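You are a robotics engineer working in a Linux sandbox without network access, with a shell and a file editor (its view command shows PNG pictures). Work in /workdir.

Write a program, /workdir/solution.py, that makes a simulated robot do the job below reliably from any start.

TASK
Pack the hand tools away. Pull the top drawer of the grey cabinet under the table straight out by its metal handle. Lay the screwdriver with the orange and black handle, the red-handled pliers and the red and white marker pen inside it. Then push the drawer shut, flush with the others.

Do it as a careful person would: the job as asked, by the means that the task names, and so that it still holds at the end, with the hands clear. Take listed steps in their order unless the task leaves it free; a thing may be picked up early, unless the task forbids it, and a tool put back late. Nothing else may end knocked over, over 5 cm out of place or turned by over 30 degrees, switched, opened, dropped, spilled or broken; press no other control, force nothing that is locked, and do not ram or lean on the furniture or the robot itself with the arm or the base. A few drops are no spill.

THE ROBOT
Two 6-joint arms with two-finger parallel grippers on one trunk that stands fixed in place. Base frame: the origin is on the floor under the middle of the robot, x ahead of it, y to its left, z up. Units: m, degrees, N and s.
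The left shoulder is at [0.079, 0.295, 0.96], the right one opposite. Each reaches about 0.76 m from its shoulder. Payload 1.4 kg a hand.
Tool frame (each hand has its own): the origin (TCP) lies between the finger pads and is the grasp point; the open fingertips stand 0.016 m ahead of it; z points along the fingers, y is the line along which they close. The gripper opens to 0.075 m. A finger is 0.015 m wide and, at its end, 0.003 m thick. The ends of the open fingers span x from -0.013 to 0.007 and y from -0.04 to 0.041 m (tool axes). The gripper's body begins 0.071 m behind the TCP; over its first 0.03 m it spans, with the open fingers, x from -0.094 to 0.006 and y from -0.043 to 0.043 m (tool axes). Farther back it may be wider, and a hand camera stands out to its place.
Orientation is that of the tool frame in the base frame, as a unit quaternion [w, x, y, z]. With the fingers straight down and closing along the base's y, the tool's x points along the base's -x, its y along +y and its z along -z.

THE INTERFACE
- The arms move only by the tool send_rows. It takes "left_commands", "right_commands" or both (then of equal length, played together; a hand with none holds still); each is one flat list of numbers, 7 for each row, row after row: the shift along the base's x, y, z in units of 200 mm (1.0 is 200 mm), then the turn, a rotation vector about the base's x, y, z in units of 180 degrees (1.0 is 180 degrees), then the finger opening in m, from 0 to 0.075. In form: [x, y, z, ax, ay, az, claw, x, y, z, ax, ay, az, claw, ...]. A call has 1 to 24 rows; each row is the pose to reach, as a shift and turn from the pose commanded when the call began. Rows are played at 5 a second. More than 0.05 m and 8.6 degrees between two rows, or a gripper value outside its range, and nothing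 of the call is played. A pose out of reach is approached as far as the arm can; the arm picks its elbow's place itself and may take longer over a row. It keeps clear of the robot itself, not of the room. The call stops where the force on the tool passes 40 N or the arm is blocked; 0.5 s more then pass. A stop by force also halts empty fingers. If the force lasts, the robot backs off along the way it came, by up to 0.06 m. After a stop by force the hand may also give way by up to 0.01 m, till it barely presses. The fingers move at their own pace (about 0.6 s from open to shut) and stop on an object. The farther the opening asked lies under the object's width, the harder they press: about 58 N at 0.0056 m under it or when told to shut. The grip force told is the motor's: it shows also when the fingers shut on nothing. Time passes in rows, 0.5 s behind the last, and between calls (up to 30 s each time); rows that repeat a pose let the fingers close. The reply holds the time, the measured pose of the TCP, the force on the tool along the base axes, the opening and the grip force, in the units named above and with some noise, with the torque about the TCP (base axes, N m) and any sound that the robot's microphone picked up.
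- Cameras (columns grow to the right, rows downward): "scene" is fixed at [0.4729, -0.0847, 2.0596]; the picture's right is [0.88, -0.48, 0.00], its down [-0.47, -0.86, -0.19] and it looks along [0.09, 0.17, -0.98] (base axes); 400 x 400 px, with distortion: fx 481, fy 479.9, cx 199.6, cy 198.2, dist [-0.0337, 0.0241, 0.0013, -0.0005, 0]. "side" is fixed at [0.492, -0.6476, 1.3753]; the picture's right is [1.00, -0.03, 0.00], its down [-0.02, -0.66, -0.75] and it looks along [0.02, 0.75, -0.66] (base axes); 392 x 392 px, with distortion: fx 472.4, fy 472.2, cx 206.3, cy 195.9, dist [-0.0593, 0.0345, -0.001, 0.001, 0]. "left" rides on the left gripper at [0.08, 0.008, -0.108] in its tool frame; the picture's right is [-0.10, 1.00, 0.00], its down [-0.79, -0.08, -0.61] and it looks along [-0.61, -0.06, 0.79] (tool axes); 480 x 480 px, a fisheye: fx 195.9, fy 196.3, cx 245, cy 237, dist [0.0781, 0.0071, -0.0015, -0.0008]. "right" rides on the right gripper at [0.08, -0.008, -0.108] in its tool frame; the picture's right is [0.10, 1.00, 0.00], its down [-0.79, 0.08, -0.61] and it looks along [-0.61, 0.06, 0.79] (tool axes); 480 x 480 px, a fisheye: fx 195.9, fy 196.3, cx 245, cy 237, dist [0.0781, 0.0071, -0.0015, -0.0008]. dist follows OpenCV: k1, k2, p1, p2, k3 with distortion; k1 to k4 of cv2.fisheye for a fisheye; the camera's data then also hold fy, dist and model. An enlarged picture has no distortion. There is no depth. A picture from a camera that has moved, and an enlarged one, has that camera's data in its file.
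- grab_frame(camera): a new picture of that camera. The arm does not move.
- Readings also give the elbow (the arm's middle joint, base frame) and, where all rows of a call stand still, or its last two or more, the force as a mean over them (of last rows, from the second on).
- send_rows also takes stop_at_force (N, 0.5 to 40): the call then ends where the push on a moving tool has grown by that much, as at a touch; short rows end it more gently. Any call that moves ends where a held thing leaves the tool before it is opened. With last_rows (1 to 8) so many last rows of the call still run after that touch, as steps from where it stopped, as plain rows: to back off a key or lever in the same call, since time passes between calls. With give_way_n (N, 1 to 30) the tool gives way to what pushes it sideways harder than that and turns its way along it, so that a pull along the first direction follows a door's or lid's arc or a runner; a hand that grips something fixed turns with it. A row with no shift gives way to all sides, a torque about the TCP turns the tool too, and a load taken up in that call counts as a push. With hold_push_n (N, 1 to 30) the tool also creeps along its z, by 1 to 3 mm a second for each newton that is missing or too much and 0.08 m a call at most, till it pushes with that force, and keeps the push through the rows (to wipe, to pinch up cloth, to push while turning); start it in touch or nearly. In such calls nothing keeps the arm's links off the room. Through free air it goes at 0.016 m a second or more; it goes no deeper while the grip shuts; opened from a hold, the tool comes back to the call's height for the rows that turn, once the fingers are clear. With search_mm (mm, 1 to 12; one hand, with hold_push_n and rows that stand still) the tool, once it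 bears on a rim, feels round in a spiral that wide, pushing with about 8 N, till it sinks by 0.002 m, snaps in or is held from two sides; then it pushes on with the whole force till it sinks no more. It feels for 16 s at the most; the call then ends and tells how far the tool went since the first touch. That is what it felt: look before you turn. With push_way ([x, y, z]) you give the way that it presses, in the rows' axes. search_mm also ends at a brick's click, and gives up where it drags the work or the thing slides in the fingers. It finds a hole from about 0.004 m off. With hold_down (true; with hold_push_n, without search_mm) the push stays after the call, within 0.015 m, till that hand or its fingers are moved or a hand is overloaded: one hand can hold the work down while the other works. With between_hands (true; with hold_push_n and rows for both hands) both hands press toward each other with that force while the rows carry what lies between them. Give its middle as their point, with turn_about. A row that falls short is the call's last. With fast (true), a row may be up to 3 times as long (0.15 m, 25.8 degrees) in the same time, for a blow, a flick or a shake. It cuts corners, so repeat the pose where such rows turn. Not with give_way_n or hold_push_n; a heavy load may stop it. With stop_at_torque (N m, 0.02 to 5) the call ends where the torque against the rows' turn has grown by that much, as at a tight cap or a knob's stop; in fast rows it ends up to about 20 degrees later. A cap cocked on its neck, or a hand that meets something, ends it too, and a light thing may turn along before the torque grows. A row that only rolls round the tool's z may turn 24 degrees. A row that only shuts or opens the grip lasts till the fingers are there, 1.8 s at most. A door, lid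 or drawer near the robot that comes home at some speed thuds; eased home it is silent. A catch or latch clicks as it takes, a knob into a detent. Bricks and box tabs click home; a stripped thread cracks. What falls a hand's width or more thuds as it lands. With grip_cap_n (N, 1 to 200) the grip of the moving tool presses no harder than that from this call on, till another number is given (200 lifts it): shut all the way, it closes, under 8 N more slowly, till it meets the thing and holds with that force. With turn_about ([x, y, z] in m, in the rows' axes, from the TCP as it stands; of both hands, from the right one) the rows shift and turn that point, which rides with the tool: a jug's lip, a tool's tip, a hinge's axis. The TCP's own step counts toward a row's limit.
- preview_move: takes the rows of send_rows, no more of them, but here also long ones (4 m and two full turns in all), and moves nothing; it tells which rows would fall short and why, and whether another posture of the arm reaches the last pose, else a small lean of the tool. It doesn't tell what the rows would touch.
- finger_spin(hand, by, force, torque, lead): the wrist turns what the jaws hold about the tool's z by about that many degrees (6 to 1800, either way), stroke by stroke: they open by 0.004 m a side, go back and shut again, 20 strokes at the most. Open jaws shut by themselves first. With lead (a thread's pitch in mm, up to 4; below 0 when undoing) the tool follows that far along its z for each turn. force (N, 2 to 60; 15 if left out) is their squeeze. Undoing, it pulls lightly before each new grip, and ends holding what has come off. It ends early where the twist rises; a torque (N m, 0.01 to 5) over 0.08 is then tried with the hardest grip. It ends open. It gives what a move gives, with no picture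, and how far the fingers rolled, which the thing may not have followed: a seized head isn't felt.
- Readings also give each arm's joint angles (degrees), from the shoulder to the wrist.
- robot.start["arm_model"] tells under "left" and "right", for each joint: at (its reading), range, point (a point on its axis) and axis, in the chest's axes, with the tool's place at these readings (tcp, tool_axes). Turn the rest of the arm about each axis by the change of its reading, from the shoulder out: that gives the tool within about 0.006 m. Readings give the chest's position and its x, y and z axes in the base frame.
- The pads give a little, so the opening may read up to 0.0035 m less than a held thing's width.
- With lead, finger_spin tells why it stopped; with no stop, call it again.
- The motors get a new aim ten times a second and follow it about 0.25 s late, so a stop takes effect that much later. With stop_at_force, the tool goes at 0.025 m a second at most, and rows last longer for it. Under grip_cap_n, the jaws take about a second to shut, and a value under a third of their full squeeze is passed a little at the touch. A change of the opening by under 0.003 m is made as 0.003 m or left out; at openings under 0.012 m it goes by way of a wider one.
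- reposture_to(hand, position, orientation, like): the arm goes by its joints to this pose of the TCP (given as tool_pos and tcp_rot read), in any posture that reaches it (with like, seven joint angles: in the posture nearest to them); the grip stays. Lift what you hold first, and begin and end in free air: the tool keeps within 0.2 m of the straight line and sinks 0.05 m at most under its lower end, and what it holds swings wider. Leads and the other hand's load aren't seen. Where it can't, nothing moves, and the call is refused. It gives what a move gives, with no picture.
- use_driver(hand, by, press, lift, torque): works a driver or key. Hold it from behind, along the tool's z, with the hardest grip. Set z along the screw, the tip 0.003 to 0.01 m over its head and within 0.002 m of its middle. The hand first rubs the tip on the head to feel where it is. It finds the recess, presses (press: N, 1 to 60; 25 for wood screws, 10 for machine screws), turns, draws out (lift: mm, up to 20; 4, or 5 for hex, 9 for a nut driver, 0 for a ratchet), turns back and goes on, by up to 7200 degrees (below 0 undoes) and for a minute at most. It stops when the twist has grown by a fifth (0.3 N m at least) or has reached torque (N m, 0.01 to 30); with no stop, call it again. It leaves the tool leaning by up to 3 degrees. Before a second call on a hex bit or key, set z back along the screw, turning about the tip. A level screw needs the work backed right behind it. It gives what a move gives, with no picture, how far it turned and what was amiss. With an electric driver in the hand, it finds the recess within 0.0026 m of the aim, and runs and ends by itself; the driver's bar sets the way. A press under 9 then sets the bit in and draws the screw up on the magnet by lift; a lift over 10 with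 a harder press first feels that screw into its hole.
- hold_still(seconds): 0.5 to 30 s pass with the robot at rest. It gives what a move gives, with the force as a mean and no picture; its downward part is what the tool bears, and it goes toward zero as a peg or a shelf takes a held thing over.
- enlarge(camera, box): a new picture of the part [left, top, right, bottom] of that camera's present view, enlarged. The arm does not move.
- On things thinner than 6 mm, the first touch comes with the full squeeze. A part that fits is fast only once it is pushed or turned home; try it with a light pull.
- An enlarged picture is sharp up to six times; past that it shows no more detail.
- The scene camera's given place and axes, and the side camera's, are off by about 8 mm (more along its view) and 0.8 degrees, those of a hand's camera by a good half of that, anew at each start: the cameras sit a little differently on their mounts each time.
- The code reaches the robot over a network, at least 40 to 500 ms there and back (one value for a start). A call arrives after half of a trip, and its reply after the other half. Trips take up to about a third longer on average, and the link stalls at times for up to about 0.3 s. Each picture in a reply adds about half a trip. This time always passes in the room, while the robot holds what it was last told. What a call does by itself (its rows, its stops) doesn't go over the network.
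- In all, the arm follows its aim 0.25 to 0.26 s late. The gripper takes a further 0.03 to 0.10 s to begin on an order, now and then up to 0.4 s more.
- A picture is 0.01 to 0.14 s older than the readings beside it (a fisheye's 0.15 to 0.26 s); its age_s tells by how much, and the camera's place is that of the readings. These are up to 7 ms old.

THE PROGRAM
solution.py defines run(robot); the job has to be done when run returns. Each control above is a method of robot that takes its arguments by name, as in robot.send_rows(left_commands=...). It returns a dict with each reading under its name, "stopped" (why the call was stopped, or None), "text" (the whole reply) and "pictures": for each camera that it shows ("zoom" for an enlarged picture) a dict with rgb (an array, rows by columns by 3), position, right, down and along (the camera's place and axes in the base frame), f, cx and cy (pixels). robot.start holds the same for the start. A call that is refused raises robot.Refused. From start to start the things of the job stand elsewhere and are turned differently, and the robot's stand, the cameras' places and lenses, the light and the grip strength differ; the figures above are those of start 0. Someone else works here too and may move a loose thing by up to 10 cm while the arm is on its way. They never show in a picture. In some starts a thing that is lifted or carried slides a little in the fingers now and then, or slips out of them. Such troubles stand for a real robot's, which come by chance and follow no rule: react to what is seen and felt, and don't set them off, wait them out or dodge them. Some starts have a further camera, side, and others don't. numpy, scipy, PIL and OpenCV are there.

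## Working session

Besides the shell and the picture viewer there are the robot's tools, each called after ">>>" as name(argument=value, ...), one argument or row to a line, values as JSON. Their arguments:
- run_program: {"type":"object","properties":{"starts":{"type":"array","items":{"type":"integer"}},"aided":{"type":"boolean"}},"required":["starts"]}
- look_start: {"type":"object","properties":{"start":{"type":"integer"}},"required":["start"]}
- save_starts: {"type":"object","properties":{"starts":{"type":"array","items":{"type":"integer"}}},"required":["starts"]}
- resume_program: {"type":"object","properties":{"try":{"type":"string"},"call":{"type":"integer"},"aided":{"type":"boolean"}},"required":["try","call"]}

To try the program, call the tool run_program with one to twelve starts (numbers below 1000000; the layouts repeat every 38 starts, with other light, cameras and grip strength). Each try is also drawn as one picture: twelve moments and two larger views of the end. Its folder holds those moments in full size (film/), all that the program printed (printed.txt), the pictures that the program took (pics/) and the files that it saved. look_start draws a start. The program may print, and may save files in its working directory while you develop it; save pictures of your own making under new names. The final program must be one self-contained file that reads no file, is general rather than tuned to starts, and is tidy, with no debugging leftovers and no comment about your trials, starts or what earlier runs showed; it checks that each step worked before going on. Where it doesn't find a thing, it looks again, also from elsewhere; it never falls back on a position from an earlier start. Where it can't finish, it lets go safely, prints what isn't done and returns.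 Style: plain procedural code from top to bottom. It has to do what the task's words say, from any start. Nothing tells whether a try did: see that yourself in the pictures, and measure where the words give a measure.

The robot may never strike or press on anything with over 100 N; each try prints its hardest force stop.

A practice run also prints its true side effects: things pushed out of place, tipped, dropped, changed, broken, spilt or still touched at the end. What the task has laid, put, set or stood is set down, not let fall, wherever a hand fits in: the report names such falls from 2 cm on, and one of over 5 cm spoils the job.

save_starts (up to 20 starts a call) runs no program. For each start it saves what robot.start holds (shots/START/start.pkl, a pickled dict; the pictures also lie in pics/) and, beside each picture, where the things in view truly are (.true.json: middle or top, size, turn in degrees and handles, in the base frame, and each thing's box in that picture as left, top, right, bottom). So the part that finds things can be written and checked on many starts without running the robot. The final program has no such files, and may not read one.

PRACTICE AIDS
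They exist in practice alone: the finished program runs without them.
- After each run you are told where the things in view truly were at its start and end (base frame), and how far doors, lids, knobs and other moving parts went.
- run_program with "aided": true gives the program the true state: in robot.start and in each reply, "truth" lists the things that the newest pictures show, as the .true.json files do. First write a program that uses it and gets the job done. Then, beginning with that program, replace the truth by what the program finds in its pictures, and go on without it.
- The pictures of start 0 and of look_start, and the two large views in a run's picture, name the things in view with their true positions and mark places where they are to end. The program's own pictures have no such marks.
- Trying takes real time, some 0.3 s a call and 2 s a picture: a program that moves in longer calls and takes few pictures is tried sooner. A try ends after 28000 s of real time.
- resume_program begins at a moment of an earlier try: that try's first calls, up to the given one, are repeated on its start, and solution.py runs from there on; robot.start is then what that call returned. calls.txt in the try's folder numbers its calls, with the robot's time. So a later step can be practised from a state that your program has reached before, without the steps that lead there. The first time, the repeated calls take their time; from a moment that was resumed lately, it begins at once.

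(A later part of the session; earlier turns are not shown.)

>>> run_program(
  starts=[404,405,406,407,408,409,410,411,412,413,414,415],
)

```text
start 404: the program ran to its end; ended at 366 s after 192 calls; force stops 0; side effects: none; picture: runs/045_start404/film.png
truly, at the start (base frame, m): top drawer middle [0.585, 0.133, 0.537], slid to 0.0 (shut 0.0, open 0.315); cross screwdriver middle [0.338, 0.311, 0.775], turned 135.0 degrees; pliers middle [0.718, 0.476, 0.768], turned -46.0 degrees; marker pen middle [0.672, 0.112, 0.769], turned 46.0 degrees; parts brush middle [0.558, 0.403, 0.768], turned -37.0 degrees; scorched armature middle [0.401, 0.588, 0.768], turned -53.0 degrees; sponge middle [0.7, 0.29, 0.776]; rear wheelset middle [0.454, 0.59, 0.769], turned -70.0 degrees; parts tray middle [0.42, 0.605, 0.767], turned -45.0 degrees; split tyre middle [0.382, 0.615, 0.767], turned -45.0 degrees; motor armature middle [0.429, 0.626, 0.768], turned -25.0 degrees
truly, at the end (base frame, m): top drawer middle [0.585, 0.133, 0.537], slid to -0.0 (shut 0.0, open 0.315); cross screwdriver middle [0.602, 0.217, 0.531], turned 45.0 degrees; pliers middle [0.646, 0.117, 0.523], turned -125.0 degrees; marker pen middle [0.654, 0.205, 0.524], turned 44.0 degrees; parts box latch middle [0.208, 0.774, 0.782], turned to 13.0 degrees (shut 0.0, open 110.0); parts box lid middle [0.235, 0.798, 0.786], turned to 6.8 degrees (shut 0.0, open 172.0); parts box middle [0.235, 0.797, 0.77], turned -45.0 degrees; parts tray middle [0.42, 0.605, 0.767], turned -45.0 degrees; rear wheelset middle [0.454, 0.59, 0.769], turned -70.0 degrees; gauss meter button middle [0.494, 0.725, 0.787], slid to -0.0 (shut 0.0, open 0.003); speed controller middle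 [0.042, 0.99, 0.779], turned -45.0 degrees
truly, parts that move: top drawer slides from 0 (shut) to 315 (open) mm: 0 at the start, 0 to 295.9 on the way, -0 at the end; parts box latch turns from 0 (shut) to 110 (open) degrees: 13 at the start, 13 to 13 on the way, 13 at the end; parts box lid turns from 0 (shut) to 172 (open) degrees: 6.8 at the start, 6.8 to 6.8 on the way, 6.8 at the end; gauss meter button slides from 0 (shut) to 3 (open) mm: -0 at the start, -0 to -0 on the way, -0 at the end; second drawer slides from 0 (shut) to 315 (open) mm: 0 at the start, 0 to 0 on the way, 0 at the end; third drawer slides from 0 (shut) to 315 (open) mm: 0 at the start, 0 to 0 on the way, 0 at the end; fourth drawer slides from 0 (shut) to 315 (open) mm: 0 at the start, 0 to 0 on the way, 0 at the end; armature tester button slides from 0 (shut) to 3 (open) mm: -0 at the start, -0 to -0 on the way, -0 at the end
The three tools are in the drawer, and it is shut.

start 405: the program ran to its end; ended at 383 s after 188 calls; force stops 0; side effects: none; picture: runs/045_start405/film.png
truly, at the start (base frame, m): top drawer middle [0.585, 0.133, 0.537], slid to 0.0 (shut 0.0, open 0.315); cross screwdriver middle [0.401, 0.335, 0.775], turned -22.0 degrees; pliers middle [0.7, 0.498, 0.768], turned 136.0 degrees; marker pen middle [0.609, 0.18, 0.769], turned 97.0 degrees; parts brush middle [0.558, 0.403, 0.768], turned -37.0 degrees; sponge middle [0.7, 0.29, 0.776]; scorched armature middle [0.401, 0.588, 0.768], turned -53.0 degrees; rear wheelset middle [0.454, 0.59, 0.769], turned -70.0 degrees; parts tray middle [0.42, 0.605, 0.767], turned -45.0 degrees; split tyre middle [0.382, 0.615, 0.767], turned -45.0 degrees
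truly, at the end (base frame, m): top drawer middle [0.585, 0.133, 0.537], slid to -0.0 (shut 0.0, open 0.315); cross screwdriver middle [0.604, 0.208, 0.531], turned 39.0 degrees; pliers middle [0.669, 0.131, 0.524], turned 59.0 degrees; marker pen middle [0.605, 0.149, 0.525], turned 56.0 degrees; parts box latch middle [0.208, 0.774, 0.782], turned to 13.0 degrees (shut 0.0, open 110.0); motor armature middle [0.255, 0.758, 0.774], turned -107.0 degrees; motor magnet middle [0.244, 0.768, 0.772], turned -51.0 degrees; slot car tyre middle [0.214, 0.787, 0.771], turned -30.0 degrees; slot car tyre middle [0.222, 0.78, 0.767], turned -38.0 degrees; motor armature middle [0.261, 0.749, 0.765], turned -150.0 degrees; parts box lid middle [0.235, 0.798, 0.786], turned to 6.8 degrees (shut 0.0, open 172.0); motor bulkhead middle [0.209, 0.803, 0.766], turned 39.0 degrees; brush holder middle [0.277, 0.766, 0.769], turned -45.0 degrees; slot car chassis middle [0.248, 0.793, 0.771], turned -45.0 degrees; parts box middle [0.235, 0.797, 0.77], turned -45.0 degrees; body clip middle [0.284, 0.78, 0.769], turned -45.0 degrees
truly, parts that move: top drawer slides from 0 (shut) to 315 (open) mm: 0 at the start, 0 to 294 on the way, -0 at the end; throttle plunger slides from 0 (shut) to 13 (open) mm: -0 at the start, -0 to -0 on the way, -0 at the end; gauss meter button slides from 0 (shut) to 3 (open) mm: -0 at the start, -0 to -0 on the way, -0 at the end; second drawer slides from 0 (shut) to 315 (open) mm: 0 at the start, 0 to 0 on the way, 0 at the end; third drawer slides from 0 (shut) to 315 (open) mm: 0 at the start, 0 to 0 on the way, 0 at the end; fourth drawer slides from 0 (shut) to 315 (open) mm: 0 at the start, 0 to 0 on the way, 0 at the end; fifth drawer slides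 from 0 (shut) to 315 (open) mm: 0 at the start, 0 to 0 on the way, 0 at the end; armature tester button slides from 0 (shut) to 3 (open) mm: -0 at the start, -0 to -0 on the way, -0 at the end
The three tools are in the drawer, and it is shut.

start 406: the program ran to its end; ended at 571 s after 262 calls; force stops 1, the hardest at 40 N; side effects: none; picture: runs/045_start406/film.png
truly, at the start (base frame, m): top drawer middle [0.621, 0.097, 0.537], slid to 0.0 (shut 0.0, open 0.315); cross screwdriver middle [0.469, 0.233, 0.775], turned -167.0 degrees; pliers middle [0.748, 0.436, 0.768], turned -41.0 degrees; marker pen middle [0.692, 0.022, 0.769], turned -71.0 degrees; parts brush middle [0.594, 0.368, 0.768], turned -37.0 degrees; scorched armature middle [0.436, 0.552, 0.768], turned -53.0 degrees; rear wheelset middle [0.49, 0.554, 0.769], turned -70.0 degrees; split tyre middle [0.417, 0.58, 0.767], turned -45.0 degrees; parts tray middle [0.456, 0.569, 0.767], turned -45.0 degrees; sponge middle [0.735, 0.255, 0.776]; motor armature middle [0.465, 0.59, 0.768], turned -25.0 degrees
truly, at the end (base frame, m): top drawer middle [0.621, 0.097, 0.537], slid to 0.0001 (shut 0.0, open 0.315); cross screwdriver middle [0.642, 0.187, 0.531], turned 59.0 degrees; pliers middle [0.704, 0.116, 0.523], turned 48.0 degrees; marker pen middle [0.792, 0.049, 0.768], turned -78.0 degrees; parts box lid middle [0.27, 0.763, 0.786], turned to 6.8 degrees (shut 0.0, open 172.0); parts box middle [0.27, 0.761, 0.77], turned -45.0 degrees; slot car chassis middle [0.284, 0.757, 0.771], turned -45.0 degrees; parts tray middle [0.456, 0.569, 0.767], turned -45.0 degrees; rear wheelset middle [0.49, 0.554, 0.769], turned -70.0 degrees
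truly, parts that move: top drawer slides from 0 (shut) to 315 (open) mm: 0 at the start, 0 to 303.3 on the way, 0.1 at the end; parts box lid turns from 0 (shut) to 172 (open) degrees: 6.8 at the start, 6.8 to 6.8 on the way, 6.8 at the end; second drawer slides from 0 (shut) to 315 (open) mm: 0 at the start, 0 to 0 on the way, 0 at the end; third drawer slides from 0 (shut) to 315 (open) mm: 0 at the start, 0 to 0 on the way, 0 at the end; fourth drawer slides from 0 (shut) to 315 (open) mm: 0 at the start, 0 to 0 on the way, 0 at the end; armature tester button slides from 0 (shut) to 3 (open) mm: -0 at the start, -0 to -0 on the way, -0 at the end; cleaner start button slides from 0 (shut) to 3 (open) mm: -0 at the start, -0 to -0 on the way, -0 at the end; bench scale tare button slides from 0 (shut) to 2 (open) mm: -0 at the start, -0 to -0 on the way, -0 at the end
Trouble: no hand can reach the marker.
Trouble: no hand can reach the marker.
Not done: packing the marker.

start 407: the program ran to its end; ended at 492 s after 240 calls; force stops 0; side effects: none; picture: runs/045_start407/film.png
truly, at the start (base frame, m): top drawer middle [0.621, 0.168, 0.537], slid to 0.0 (shut 0.0, open 0.315); cross screwdriver middle [0.34, 0.33, 0.775], turned 30.0 degrees; pliers middle [0.624, 0.519, 0.768], turned 131.0 degrees; marker pen middle [0.699, 0.094, 0.769], turned 131.0 degrees; parts brush middle [0.594, 0.439, 0.768], turned -37.0 degrees
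truly, at the end (base frame, m): top drawer middle [0.621, 0.168, 0.537], slid to -0.0 (shut 0.0, open 0.315); cross screwdriver middle [0.634, 0.244, 0.531], turned 44.0 degrees; pliers middle [0.69, 0.14, 0.524], turned 42.0 degrees; marker pen middle [0.707, 0.237, 0.523], turned -153.0 degrees; scorched armature middle [0.436, 0.623, 0.768], turned -53.0 degrees; parts tray middle [0.456, 0.64, 0.767], turned -45.0 degrees; motor armature middle [0.465, 0.661, 0.768], turned -25.0 degrees; rear wheelset middle [0.489, 0.625, 0.769], turned -70.0 degrees; throttle plunger middle [0.072, 1.02, 0.81], slid to -0.0 (shut 0.0, open 0.013)
truly, parts that move: top drawer slides from 0 (shut) to 315 (open) mm: 0 at the start, 0 to 290.8 on the way, -0 at the end; throttle plunger slides from 0 (shut) to 13 (open) mm: -0 at the start, -0 to -0 on the way, -0 at the end; second drawer slides from 0 (shut) to 315 (open) mm: 0 at the start, 0 to 0 on the way, 0 at the end; third drawer slides from 0 (shut) to 315 (open) mm: 0 at the start, 0 to 0 on the way, 0 at the end; fourth drawer slides from 0 (shut) to 315 (open) mm: 0 at the start, 0 to 0 on the way, 0 at the end; fifth drawer slides from 0 (shut) to 315 (open) mm: 0 at the start, 0 to 0 on the way, 0 at the end; parts box latch turns from 0 (shut) to 110 (open) degrees: 13 at the start, 13 to 13 on the way, 13 at the end; parts box lid turns from 0 (shut) to 172 (open) degrees: 6.8 at the start, 6.8 to 6.8 on the way, 6.8 at the end
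Trouble: the screwdriver slipped out of the fingers.
The three tools are in the drawer, and it is shut.

start 408: the program ran to its end; ended at 374 s after 188 calls; force stops 0; side effects: none; picture: runs/045_start408/film.png
truly, at the start (base frame, m): top drawer middle [0.585, 0.062, 0.537], slid to 0.0 (shut 0.0, open 0.315); cross screwdriver middle [0.298, 0.214, 0.775], turned -75.0 degrees; pliers middle [0.682, 0.398, 0.768], turned 117.0 degrees; marker pen middle [0.554, 0.093, 0.769], turned -42.0 degrees; parts brush middle [0.559, 0.332, 0.768], turned -37.0 degrees; sponge middle [0.7, 0.219, 0.776]; scorched armature middle [0.401, 0.517, 0.768], turned -53.0 degrees
truly, at the end (base frame, m): top drawer middle [0.585, 0.062, 0.537], slid to -0.0 (shut 0.0, open 0.315); cross screwdriver middle [0.621, 0.139, 0.531], turned 36.0 degrees; pliers middle [0.657, 0.031, 0.524], turned 48.0 degrees; marker pen middle [0.676, 0.115, 0.525], turned 31.0 degrees; parts box lid middle [0.235, 0.727, 0.786], turned to 6.8 degrees (shut 0.0, open 172.0); parts tray middle [0.421, 0.534, 0.767], turned -45.0 degrees; controller lead middle [0.115, 0.936, 0.765]
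truly, parts that move: top drawer slides from 0 (shut) to 315 (open) mm: 0 at the start, 0 to 294.5 on the way, -0 at the end; parts box lid turns from 0 (shut) to 172 (open) degrees: 6.8 at the start, 6.8 to 6.8 on the way, 6.8 at the end; gauss meter button slides from 0 (shut) to 3 (open) mm: -0 at the start, -0 to -0 on the way, -0 at the end; second drawer slides from 0 (shut) to 315 (open) mm: 0 at the start, 0 to 0 on the way, 0 at the end; third drawer slides from 0 (shut) to 315 (open) mm: 0 at the start, 0 to 0 on the way, 0 at the end; fourth drawer slides from 0 (shut) to 315 (open) mm: 0 at the start, 0 to 0 on the way, 0 at the end; armature tester button slides from 0 (shut) to 3 (open) mm: -0 at the start, -0 to -0 on the way, -0 at the end; bench scale tare button slides from 0 (shut) to 2 (open) mm: -0 at the start, -0 to -0 on the way, -0 at the end
The three tools are in the drawer, and it is shut.

start 409: the program ran to its end; ended at 382 s after 196 calls; force stops 1, the hardest at 40 N; side effects: none; picture: runs/045_start409/film.png
truly, at the start (base frame, m): top drawer middle [0.585, 0.204, 0.537], slid to 0.0 (shut 0.0, open 0.315); cross screwdriver middle [0.334, 0.398, 0.775], turned -99.0 degrees; pliers middle [0.684, 0.533, 0.768], turned -47.0 degrees; marker pen middle [0.689, 0.198, 0.769], turned -103.0 degrees; parts brush middle [0.558, 0.474, 0.768], turned -37.0 degrees; sponge middle [0.7, 0.361, 0.776]; cleaning rag middle [0.611, 0.227, 0.623], its own corners [[0.452, 0.218, 0.623], [0.613, 0.071, 0.624], [0.762, 0.233, 0.623], [0.601, 0.38, 0.624]], 100% lying open; scorched armature middle [0.401, 0.658, 0.768], turned -53.0 degrees; rear wheelset middle [0.454, 0.66, 0.769], turned -70.0 degrees
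truly, at the end (base frame, m): top drawer middle [0.585, 0.203, 0.537], slid to 0.0003 (shut 0.0, open 0.315); cross screwdriver middle [0.604, 0.283, 0.531], turned 45.0 degrees; pliers middle [0.643, 0.196, 0.523], turned -127.0 degrees; marker pen middle [0.721, 0.325, 0.523], turned -66.0 degrees; parts box latch middle [0.208, 0.845, 0.782], turned to 13.0 degrees (shut 0.0, open 110.0); parts box lid middle [0.235, 0.869, 0.786], turned to 6.8 degrees (shut 0.0, open 172.0); slot car chassis middle [0.248, 0.863, 0.771], turned -45.0 degrees; parts box middle [0.235, 0.867, 0.77], turned -45.0 degrees; slot car chassis middle [0.256, 0.87, 0.771], turned -45.0 degrees; slot car chassis middle [0.263, 0.877, 0.771], turned -45.0 degrees; parts tray middle [0.42, 0.675, 0.767], turned -45.0 degrees; rear wheelset middle [0.454, 0.66, 0.769], turned -70.0 degrees
truly, parts that move: top drawer slides from 0 (shut) to 315 (open) mm: 0 at the start, 0 to 299.9 on the way, 0.3 at the end; parts box latch turns from 0 (shut) to 110 (open) degrees: 13 at the start, 13 to 13 on the way, 13 at the end; parts box lid turns from 0 (shut) to 172 (open) degrees: 6.8 at the start, 6.8 to 6.8 on the way, 6.8 at the end; second drawer slides from 0 (shut) to 315 (open) mm: 0 at the start, 0 to 0 on the way, 0 at the end; third drawer slides from 0 (shut) to 315 (open) mm: 0 at the start, 0 to 0 on the way, 0 at the end; fourth drawer slides from 0 (shut) to 315 (open) mm: 0 at the start, 0 to 0 on the way, 0 at the end; armature tester button slides from 0 (shut) to 3 (open) mm: -0 at the start, -0 to -0 on the way, -0 at the end; gauss meter button slides from 0 (shut) to 3 (open) mm: -0 at the start, -0 to -0 on the way, -0 at the end
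The three tools are in the drawer, and it is shut.

start 410: the program ran to its end; ended at 556 s after 279 calls; force stops 0; side effects: none; picture: runs/045_start410/film.png
truly, at the start (base frame, m): top drawer middle [0.621, 0.168, 0.537], slid to 0.0 (shut 0.0, open 0.315); cross screwdriver middle [0.348, 0.412, 0.775], turned -108.0 degrees; pliers middle [0.722, 0.521, 0.768], turned -1.0 degrees; marker pen middle [0.652, 0.135, 0.769], turned -76.0 degrees; parts brush middle [0.594, 0.439, 0.768], turned -37.0 degrees
truly, at the end (base frame, m): top drawer middle [0.621, 0.168, 0.537], slid to 0.0 (shut 0.0, open 0.315); cross screwdriver middle [0.642, 0.243, 0.531], turned 45.0 degrees; pliers middle [0.693, 0.186, 0.523], turned 47.0 degrees; marker pen middle [0.68, 0.248, 0.526], turned 46.0 degrees; parts box middle [0.27, 0.832, 0.77], turned -45.0 degrees; scorched armature middle [0.436, 0.623, 0.768], turned -53.0 degrees; parts tray middle [0.456, 0.64, 0.767], turned -45.0 degrees; motor armature middle [0.465, 0.661, 0.768], turned -25.0 degrees; rear wheelset middle [0.489, 0.625, 0.769], turned -70.0 degrees
truly, parts that move: top drawer slides from 0 (shut) to 315 (open) mm: 0 at the start, 0 to 299.5 on the way, 0 at the end; second drawer slides from 0 (shut) to 315 (open) mm: 0 at the start, 0 to 0 on the way, 0 at the end; third drawer slides from 0 (shut) to 315 (open) mm: 0 at the start, 0 to 0 on the way, 0 at the end; fourth drawer slides from 0 (shut) to 315 (open) mm: 0 at the start, 0 to 0 on the way, 0 at the end; armature tester button slides from 0 (shut) to 3 (open) mm: -0 at the start, -0 to -0 on the way, -0 at the end; gauss meter button slides from 0 (shut) to 3 (open) mm: -0 at the start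, -0 to -0 on the way, -0 at the end; parts box latch turns from 0 (shut) to 110 (open) degrees: 13 at the start, 13 to 13 on the way, 13 at the end; parts box lid turns from 0 (shut) to 172 (open) degrees: 6.8 at the start, 6.8 to 6.8 on the way, 6.8 at the end
The three tools are in the drawer, and it is shut.

start 411: the program ran to its end; ended at 393 s after 188 calls; force stops 0; side effects: none; picture: runs/045_start411/film.png
truly, at the start (base frame, m): top drawer middle [0.585, 0.133, 0.537], slid to 0.0 (shut 0.0, open 0.315); cross screwdriver middle [0.233, 0.357, 0.775], turned 96.0 degrees; pliers middle [0.642, 0.507, 0.768], turned 54.0 degrees; marker pen middle [0.566, 0.199, 0.769], turned 163.0 degrees; parts brush middle [0.558, 0.403, 0.768], turned -37.0 degrees; scorched armature middle [0.401, 0.588, 0.768], turned -53.0 degrees; rear wheelset middle [0.454, 0.59, 0.769], turned -70.0 degrees; split tyre middle [0.382, 0.615, 0.767], turned -45.0 degrees; parts tray middle [0.42, 0.605, 0.767], turned -45.0 degrees; sponge middle [0.7, 0.29, 0.776]; motor armature middle [0.429, 0.626, 0.768], turned -25.0 degrees
truly, at the end (base frame, m): top drawer middle [0.585, 0.133, 0.537], slid to -0.0 (shut 0.0, open 0.315); cross screwdriver middle [0.61, 0.212, 0.531], turned 40.0 degrees; pliers middle [0.674, 0.14, 0.524], turned 27.0 degrees; marker pen middle [0.654, 0.196, 0.523], turned -154.0 degrees; parts box latch middle [0.208, 0.774, 0.782], turned to 13.0 degrees (shut 0.0, open 110.0); parts box lid middle [0.235, 0.798, 0.786], turned to 6.8 degrees (shut 0.0, open 172.0); motor end bell middle [0.202, 0.812, 0.773], turned -42.0 degrees; slot car chassis middle [0.248, 0.793, 0.771], turned -45.0 degrees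; parts box middle [0.235, 0.797, 0.77], turned -45.0 degrees; slot car chassis middle [0.256, 0.799, 0.771], turned -45.0 degrees; body clip middle [0.284, 0.78, 0.769], turned -45.0 degrees; slot car chassis middle [0.263, 0.806, 0.771], turned -45.0 degrees; parts tray middle [0.42, 0.605, 0.767], turned -45.0 degrees; rear wheelset middle [0.454, 0.59, 0.769], turned -70.0 degrees; gauss meter button middle [0.494, 0.725, 0.787], slid to -0.0 (shut 0.0, open 0.003)
truly, parts that move: top drawer slides from 0 (shut) to 315 (open) mm: 0 at the start, 0 to 289.4 on the way, -0 at the end; parts box latch turns from 0 (shut) to 110 (open) degrees: 13 at the start, 13 to 13 on the way, 13 at the end; parts box lid turns from 0 (shut) to 172 (open) degrees: 6.8 at the start, 6.8 to 6.8 on the way, 6.8 at the end; second drawer slides from 0 (shut) to 315 (open) mm: 0 at the start, 0 to 0 on the way, 0 at the end; third drawer slides from 0 (shut) to 315 (open) mm: 0 at the start, 0 to 0 on the way, 0 at the end; fourth drawer slides from 0 (shut) to 315 (open) mm: 0 at the start, 0 to 0 on the way, 0 at the end; armature tester button slides from 0 (shut) to 3 (open) mm: -0 at the start, -0 to -0 on the way, -0 at the end; gauss meter button slides from 0 (shut) to 3 (open) mm: -0 at the start, -0 to -0 on the way, -0 at the end
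The three tools are in the drawer, and it is shut.

start 412: the program ran to its end; ended at 373 s after 188 calls; force stops 0; side effects: none; picture: runs/045_start412/film.png
truly, at the start (base frame, m): top drawer middle [0.585, 0.133, 0.537], slid to 0.0 (shut 0.0, open 0.315); cross screwdriver middle [0.444, 0.344, 0.775], turned 127.0 degrees; pliers middle [0.617, 0.537, 0.768], turned 51.0 degrees; marker pen middle [0.716, 0.122, 0.769], turned 1.0 degrees; parts brush middle [0.558, 0.403, 0.768], turned -37.0 degrees; scorched armature middle [0.401, 0.588, 0.768], turned -53.0 degrees; sponge middle [0.7, 0.29, 0.776]; rear wheelset middle [0.454, 0.59, 0.769], turned -70.0 degrees; parts tray middle [0.42, 0.605, 0.767], turned -45.0 degrees; split tyre middle [0.382, 0.615, 0.767], turned -45.0 degrees; cleaning rag middle [0.611, 0.156, 0.623], its own corners [[0.452, 0.148, 0.623], [0.613, 0.001, 0.624], [0.762, 0.162, 0.623], [0.601, 0.309, 0.624]], 100% lying open
truly, at the end (base frame, m): top drawer middle [0.585, 0.133, 0.537], slid to 0.0 (shut 0.0, open 0.315); cross screwdriver middle [0.612, 0.217, 0.531], turned 38.0 degrees; pliers middle [0.684, 0.154, 0.523], turned 34.0 degrees; marker pen middle [0.653, 0.209, 0.525], turned 30.0 degrees; parts box latch middle [0.208, 0.774, 0.782], turned to 13.0 degrees (shut 0.0, open 110.0); parts box lid middle [0.235, 0.798, 0.786], turned to 6.8 degrees (shut 0.0, open 172.0); slot car chassis middle [0.248, 0.793, 0.771], turned -45.0 degrees; parts box middle [0.235, 0.797, 0.77], turned -45.0 degrees; slot car chassis middle [0.256, 0.799, 0.771], turned -45.0 degrees; slot car chassis middle [0.263, 0.806, 0.771], turned -45.0 degrees; parts tray middle [0.42,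 0.605, 0.767], turned -45.0 degrees; rear wheelset middle [0.454, 0.59, 0.769], turned -70.0 degrees
truly, parts that move: top drawer slides from 0 (shut) to 315 (open) mm: 0 at the start, 0 to 299.6 on the way, 0 at the end; parts box latch turns from 0 (shut) to 110 (open) degrees: 13 at the start, 13 to 13 on the way, 13 at the end; parts box lid turns from 0 (shut) to 172 (open) degrees: 6.8 at the start, 6.8 to 6.8 on the way, 6.8 at the end; second drawer slides from 0 (shut) to 315 (open) mm: 0 at the start, 0 to 0 on the way, 0 at the end; third drawer slides from 0 (shut) to 315 (open) mm: 0 at the start, 0 to 0 on the way, 0 at the end; fourth drawer slides from 0 (shut) to 315 (open) mm: 0 at the start, 0 to 0 on the way, 0 at the end; armature tester button slides from 0 (shut) to 3 (open) mm: -0 at the start, -0 to -0 on the way, -0 at the end; bench scale tare button slides from 0 (shut) to 2 (open) mm: -0 at the start, -0 to -0 on the way, -0 at the end
The three tools are in the drawer, and it is shut.

start 413: the program ran to its end; ended at 358 s after 188 calls; force stops 0; side effects: none; picture: runs/045_start413/film.png
truly, at the start (base frame, m): top drawer middle [0.585, 0.203, 0.537], slid to 0.0 (shut 0.0, open 0.315); cross screwdriver middle [0.421, 0.365, 0.775], turned 105.0 degrees; pliers middle [0.646, 0.572, 0.768], turned -113.0 degrees; marker pen middle [0.499, 0.247, 0.769], turned 48.0 degrees; parts brush middle [0.559, 0.474, 0.768], turned -37.0 degrees; scorched armature middle [0.401, 0.658, 0.768], turned -53.0 degrees; rear wheelset middle [0.454, 0.66, 0.769], turned -70.0 degrees; split tyre middle [0.382, 0.686, 0.767], turned -45.0 degrees; parts tray middle [0.421, 0.675, 0.767], turned -45.0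 degrees
truly, at the end (base frame, m): top drawer middle [0.585, 0.203, 0.537], slid to -0.0 (shut 0.0, open 0.315); cross screwdriver middle [0.594, 0.286, 0.531], turned 47.0 degrees; pliers middle [0.642, 0.244, 0.523], turned -130.0 degrees; marker pen middle [0.605, 0.232, 0.526], turned 60.0 degrees; parts box latch middle [0.209, 0.845, 0.782], turned to 13.0 degrees (shut 0.0, open 110.0); parts box lid middle [0.235, 0.869, 0.786], turned to 6.8 degrees (shut 0.0, open 172.0); brush holder middle [0.277, 0.837, 0.769], turned -45.0 degrees; slot car chassis middle [0.248, 0.863, 0.771], turned -45.0 degrees; parts box middle [0.235, 0.867, 0.77], turned -45.0 degrees; body clip middle [0.284, 0.85, 0.769], turned -45.0 degrees; parts tray middle [0.421, 0.675, 0.767], turned -45.0 degrees; rear wheelset middle [0.454, 0.66, 0.769], turned -70.0 degrees
truly, parts that move: top drawer slides from 0 (shut) to 315 (open) mm: 0 at the start, 0 to 297.5 on the way, -0 at the end; parts box latch turns from 0 (shut) to 110 (open) degrees: 13 at the start, 13 to 13 on the way, 13 at the end; second drawer slides from 0 (shut) to 315 (open) mm: 0 at the start, 0 to 0 on the way, 0 at the end; third drawer slides from 0 (shut) to 315 (open) mm: 0 at the start, 0 to 0 on the way, 0 at the end; armature tester button slides from 0 (shut) to 3 (open) mm: -0 at the start, -0 to -0 on the way, -0 at the end; bench scale tare button slides from 0 (shut) to 2 (open) mm: -0 at the start, -0 to -0 on the way, -0 at the end; fourth drawer slides from 0 (shut) to 315 (open) mm: 0 at the start, 0 to 0 on the way, 0 at the end; parts box lid turns from 0 (shut) to 172 (open) degrees: 6.8 at the start, 6.8 to 6.8 on the way, 6.8 at the end
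The three tools are in the drawer, and it is shut.

start 414: the program ran to its end; ended at 489 s after 226 calls; force stops 0; side effects: none; picture: runs/045_start414/film.png
truly, at the start (base frame, m): top drawer middle [0.585, 0.133, 0.537], slid to 0.0 (shut 0.0, open 0.315); cross screwdriver middle [0.347, 0.313, 0.775], turned 101.0 degrees; pliers middle [0.629, 0.459, 0.768], turned 113.0 degrees; marker pen middle [0.544, 0.217, 0.769], turned -107.0 degrees; parts brush middle [0.558, 0.403, 0.768], turned -37.0 degrees; sponge middle [0.7, 0.29, 0.776]; scorched armature middle [0.401, 0.588, 0.768], turned -53.0 degrees
truly, at the end (base frame, m): top drawer middle [0.585, 0.133, 0.537], slid to -0.0 (shut 0.0, open 0.315); cross screwdriver middle [0.603, 0.214, 0.531], turned 43.0 degrees; pliers middle [0.681, 0.141, 0.523], turned 42.0 degrees; marker pen middle [0.634, 0.197, 0.523], turned -135.0 degrees; parts box latch middle [0.208, 0.774, 0.782], turned to 13.0 degrees (shut 0.0, open 110.0); parts box lid middle [0.235, 0.798, 0.786], turned to 6.8 degrees (shut 0.0, open 172.0); slot car chassis middle [0.248, 0.793, 0.771], turned -45.0 degrees; parts box middle [0.235, 0.797, 0.77], turned -45.0 degrees; slot car chassis middle [0.256, 0.799, 0.771], turned -45.0 degrees; body clip middle [0.284, 0.78, 0.769], turned -45.0 degrees; slot car chassis middle [0.263, 0.806, 0.771], turned -45.0 degrees; parts tray middle [0.42, 0.605, 0.767], turned -45.0 degrees; rear wheelset middle [0.454, 0.59, 0.769], turned -70.0 degrees; gauss meter button middle [0.494, 0.725, 0.787], slid to -0.0 (shut 0.0, open 0.003)
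truly, parts that move: top drawer slides from 0 (shut) to 315 (open) mm: 0 at the start, 0 to 284.7 on the way, -0 at the end; parts box latch turns from 0 (shut) to 110 (open) degrees: 13 at the start, 13 to 13 on the way, 13 at the end; parts box lid turns from 0 (shut) to 172 (open) degrees: 6.8 at the start, 6.8 to 6.8 on the way, 6.8 at the end; second drawer slides from 0 (shut) to 315 (open) mm: 0 at the start, 0 to 0 on the way, 0 at the end; third drawer slides from 0 (shut) to 315 (open) mm: 0 at the start, 0 to 0 on the way, 0 at the end; fourth drawer slides from 0 (shut) to 315 (open) mm: 0 at the start, 0 to 0 on the way, 0 at the end; armature tester button slides from 0 (shut) to 3 (open) mm: -0 at the start, -0 to -0 on the way, -0 at the end; gauss meter button slides from 0 (shut) to 3 (open) mm: -0 at the start, -0 to -0 on the way, -0 at the end
Trouble: the pliers slipped out of the fingers.
The three tools are in the drawer, and it is shut.

start 415: the program ran to its end; ended at 354 s after 190 calls; force stops 0; side effects: none; picture: runs/045_start415/film.png
truly, at the start (base frame, m): top drawer middle [0.585, 0.062, 0.537], slid to 0.0 (shut 0.0, open 0.315); cross screwdriver middle [0.441, 0.242, 0.775], turned 142.0 degrees; pliers middle [0.673, 0.405, 0.768], turned 62.0 degrees; marker pen middle [0.477, 0.037, 0.769], turned -180.0 degrees; parts brush middle [0.559, 0.332, 0.768], turned -37.0 degrees; sponge middle [0.7, 0.219, 0.776]; scorched armature middle [0.401, 0.517, 0.768], turned -53.0 degrees; rear wheelset middle [0.454, 0.519, 0.769], turned -70.0 degrees; parts tray middle [0.421, 0.534, 0.767], turned -45.0 degrees; split tyre middle [0.382, 0.544, 0.767], turned -45.0 degrees; motor armature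 middle [0.43, 0.555, 0.768], turned -25.0 degrees; chipped motor magnet middle [0.402, 0.578, 0.768], turned -45.0 degrees
truly, at the end (base frame, m): top drawer middle [0.585, 0.062, 0.537], slid to -0.0 (shut 0.0, open 0.315); cross screwdriver middle [0.622, 0.135, 0.531], turned 58.0 degrees; pliers middle [0.692, 0.077, 0.523], turned 44.0 degrees; marker pen middle [0.563, 0.112, 0.525], turned -135.0 degrees; parts box lid middle [0.235, 0.727, 0.786], turned to 6.8 degrees (shut 0.0, open 172.0); parts box middle [0.235, 0.726, 0.77], turned -45.0 degrees; scorched armature middle [0.401, 0.517, 0.768], turned -53.0 degrees; parts tray middle [0.421, 0.534, 0.767], turned -45.0 degrees; motor armature middle [0.43, 0.555, 0.768], turned -25.0 degrees; rear wheelset middle [0.454, 0.519, 0.769], turned -70.0 degrees
truly, parts that move: top drawer slides from 0 (shut) to 315 (open) mm: 0 at the start, 0 to 301.2 on the way, -0 at the end; parts box lid turns from 0 (shut) to 172 (open) degrees: 6.8 at the start, 6.8 to 6.8 on the way, 6.8 at the end; gauss meter button slides from 0 (shut) to 3 (open) mm: -0 at the start, -0 to -0 on the way, -0 at the end; second drawer slides from 0 (shut) to 315 (open) mm: 0 at the start, 0 to 0 on the way, 0 at the end; third drawer slides from 0 (shut) to 315 (open) mm: 0 at the start, 0 to 0 on the way, 0 at the end; fourth drawer slides from 0 (shut) to 315 (open) mm: 0 at the start, 0 to 0 on the way, 0 at the end; armature tester button slides from 0 (shut) to 3 (open) mm: -0 at the start, -0 to -0 on the way, -0 at the end; cleaner start button slides from 0 (shut) to 3 (open) mm: -0 at the start, -0 to -0 on the way, -0 at the end
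The three tools are in the drawer, and it is shut.
```

View /workdir/runs/045_start406/film.png

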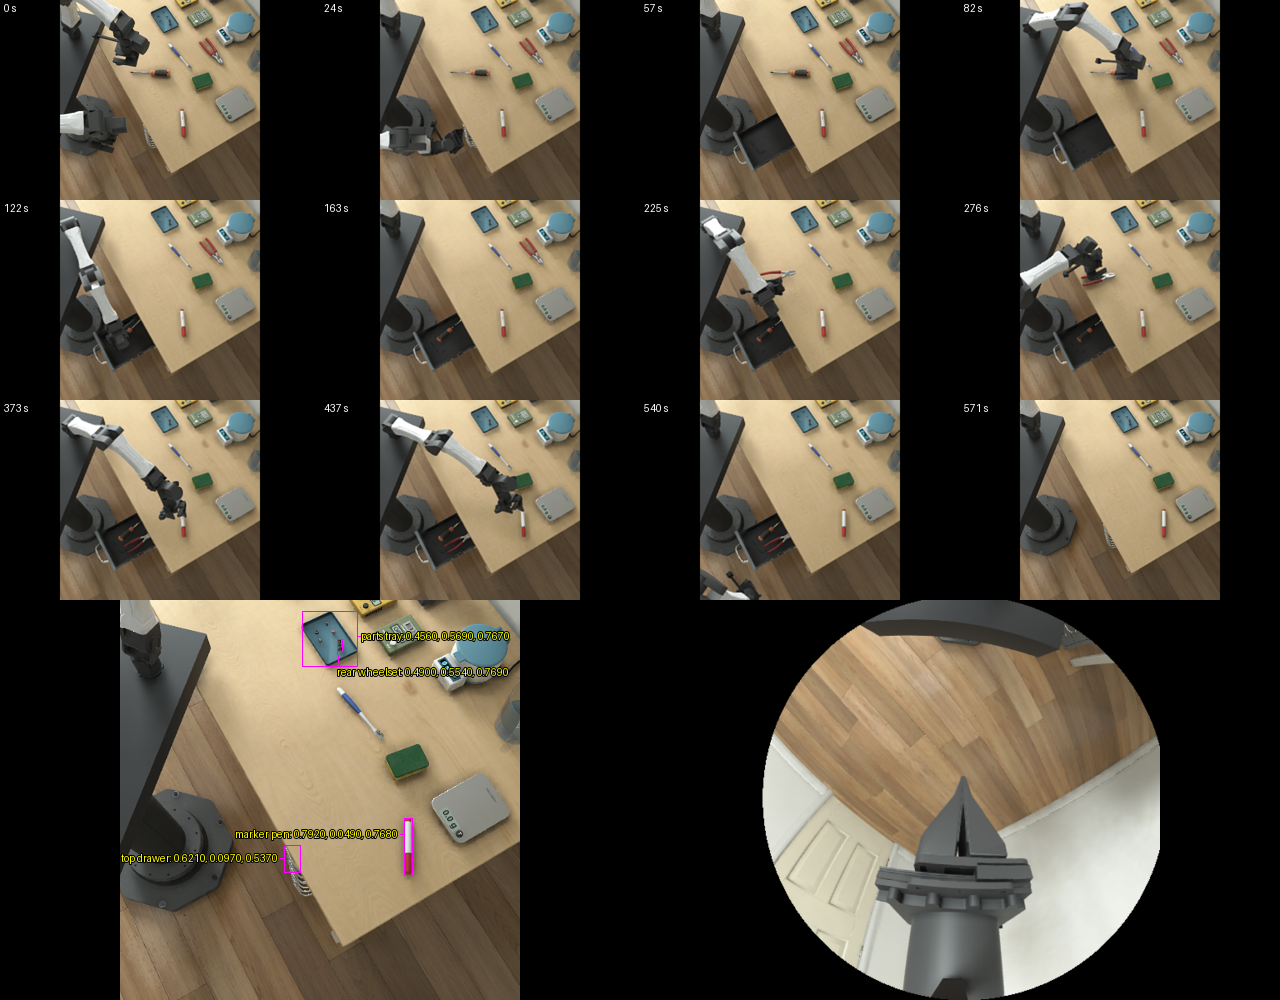

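```bash
cd /workdir && ls runs/045_start406 runs/045_start406/pics | head -80; cut -c1-170 runs/045_start406/calls.txt | tail -130
```

```text
runs/045_start406:
calls.txt
film
film.png
pics
printed.txt
solution.py

runs/045_start406/pics:
000_left.json
000_left.png
000_right.json
000_right.png
000_scene.json
000_scene.png
000_side.json
000_side.png
004_scene.json
004_scene.png
009_right.json
009_right.png
013_right.json
013_right.png
030_scene.json
030_scene.png
034_left.json
034_left.png
038_left.json
038_left.png
053_left.json
053_left.png
070_left.json
070_left.png
093_right.json
093_right.png
097_scene.json
097_scene.png
101_left.json
101_left.png
104_left.json
104_left.png
115_left.json
115_left.png
143_scene.json
143_scene.png
148_right.json
148_right.png
151_right.json
151_right.png
162_right.json
162_right.png
178_right.json
178_right.png
194_right.json
194_right.png
198_scene.json
198_scene.png
202_left.json
202_left.png
205_left.json
205_left.png
216_left.json
216_left.png
233_scene.json
233_scene.png
237_left.json
237_left.png
240_left.json
240_left.png
251_left.json
251_left.png
276_scene.json
276_scene.png
280_left.json
280_left.png
283_scene.json
283_scene.png
287_left.json
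287_left.png
133 289.4 s send_rows
134 290.6 s send_rows
135 291.8 s send_rows
136 293.1 s send_rows
137 294.1 s send_rows
138 296.5 s send_rows
139 298.6 s send_rows
140 300.6 s send_rows
141 302.6 s send_rows
142 305.0 s send_rows
143 311.4 s send_rows
144 314.1 s send_rows
145 315.4 s hold_still
146 315.7 s grab_frame
147 318.6 s send_rows
148 319.8 s send_rows
149 320.8 s send_rows
150 321.9 s send_rows
151 322.9 s send_rows
152 323.9 s send_rows
153 325.0 s send_rows
154 326.0 s send_rows
155 327.1 s send_rows
156 329.3 s send_rows
157 331.1 s send_rows
158 334.2 s send_rows
159 336.2 s send_rows
160 337.5 s hold_still
161 337.8 s grab_frame
162 348.7 s send_rows
163 350.6 s send_rows
164 350.9 s grab_frame
165 360.8 s send_rows
166 363.1 s send_rows
167 364.4 s hold_still
168 364.7 s grab_frame
169 367.7 s send_rows
170 369.0 s hold_still
171 369.4 s grab_frame
172 372.7 s send_rows
173 374.0 s send_rows
174 375.0 s send_rows
175 376.0 s send_rows
176 377.1 s send_rows
177 378.1 s send_rows
178 379.1 s send_rows
179 380.2 s send_rows
180 381.5 s hold_still
181 381.8 s grab_frame
182 384.3 s send_rows
183 385.3 s send_rows
184 386.9 s send_rows
185 387.9 s send_rows
186 389.4 s send_rows
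187 392.5 s send_rows
188 394.5 s send_rows
189 396.6 s send_rows
190 398.7 s send_rows
191 400.1 s send_rows
192 402.5 s send_rows
193 404.5 s send_rows
194 411.0 s send_rows
195 413.9 s send_rows
196 414.2 s grab_frame
197 423.8 s send_rows
198 426.2 s send_rows
199 427.6 s hold_still
200 427.9 s grab_frame
201 430.9 s send_rows
202 432.2 s hold_still
203 432.5 s grab_frame
204 435.9 s send_rows
205 437.1 s send_rows
206 438.2 s send_rows
207 439.2 s send_rows
208 440.2 s send_rows
209 441.3 s send_rows
210 442.3 s send_rows
211 443.3 s send_rows
212 444.7 s hold_still
213 445.0 s grab_frame
214 447.7 s send_rows
215 448.7 s send_rows
216 449.8 s send_rows
217 450.9 s send_rows
218 451.9 s send_rows
219 453.0 s send_rows
220 454.1 s send_rows
221 455.1 s send_rows
222 456.6 s send_rows
223 457.7 s send_rows
224 458.7 s send_rows
225 459.7 s send_rows
226 460.8 s send_rows
227 463.8 s send_rows
228 465.8 s send_rows
229 467.9 s send_rows
230 469.9 s send_rows
231 471.1 s send_rows
232 473.5 s send_rows
233 475.3 s send_rows
234 481.9 s send_rows
235 485.1 s send_rows
236 485.4 s grab_frame
237 495.4 s send_rows
238 497.9 s send_rows
239 499.2 s hold_still
240 499.5 s grab_frame
241 507.4 s send_rows
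242 510.0 s send_rows
243 510.3 s grab_frame
244 520.2 s send_rows
245 522.6 s send_rows
246 524.0 s hold_still
247 524.3 s grab_frame
248 532.1 s send_rows
249 534.8 s send_rows
250 540.1 s send_rows
251 544.6 s send_rows
252 545.6 s send_rows
253 551.2 s send_rows
254 552.7 s send_rows
255 553.9 s send_rows
256 555.1 s send_rows
257 556.4 s send_rows
258 557.6 s send_rows
259 558.8 s send_rows
260 561.3 s send_rows
261 567.9 s send_rows
262 570.7 s send_rows
```

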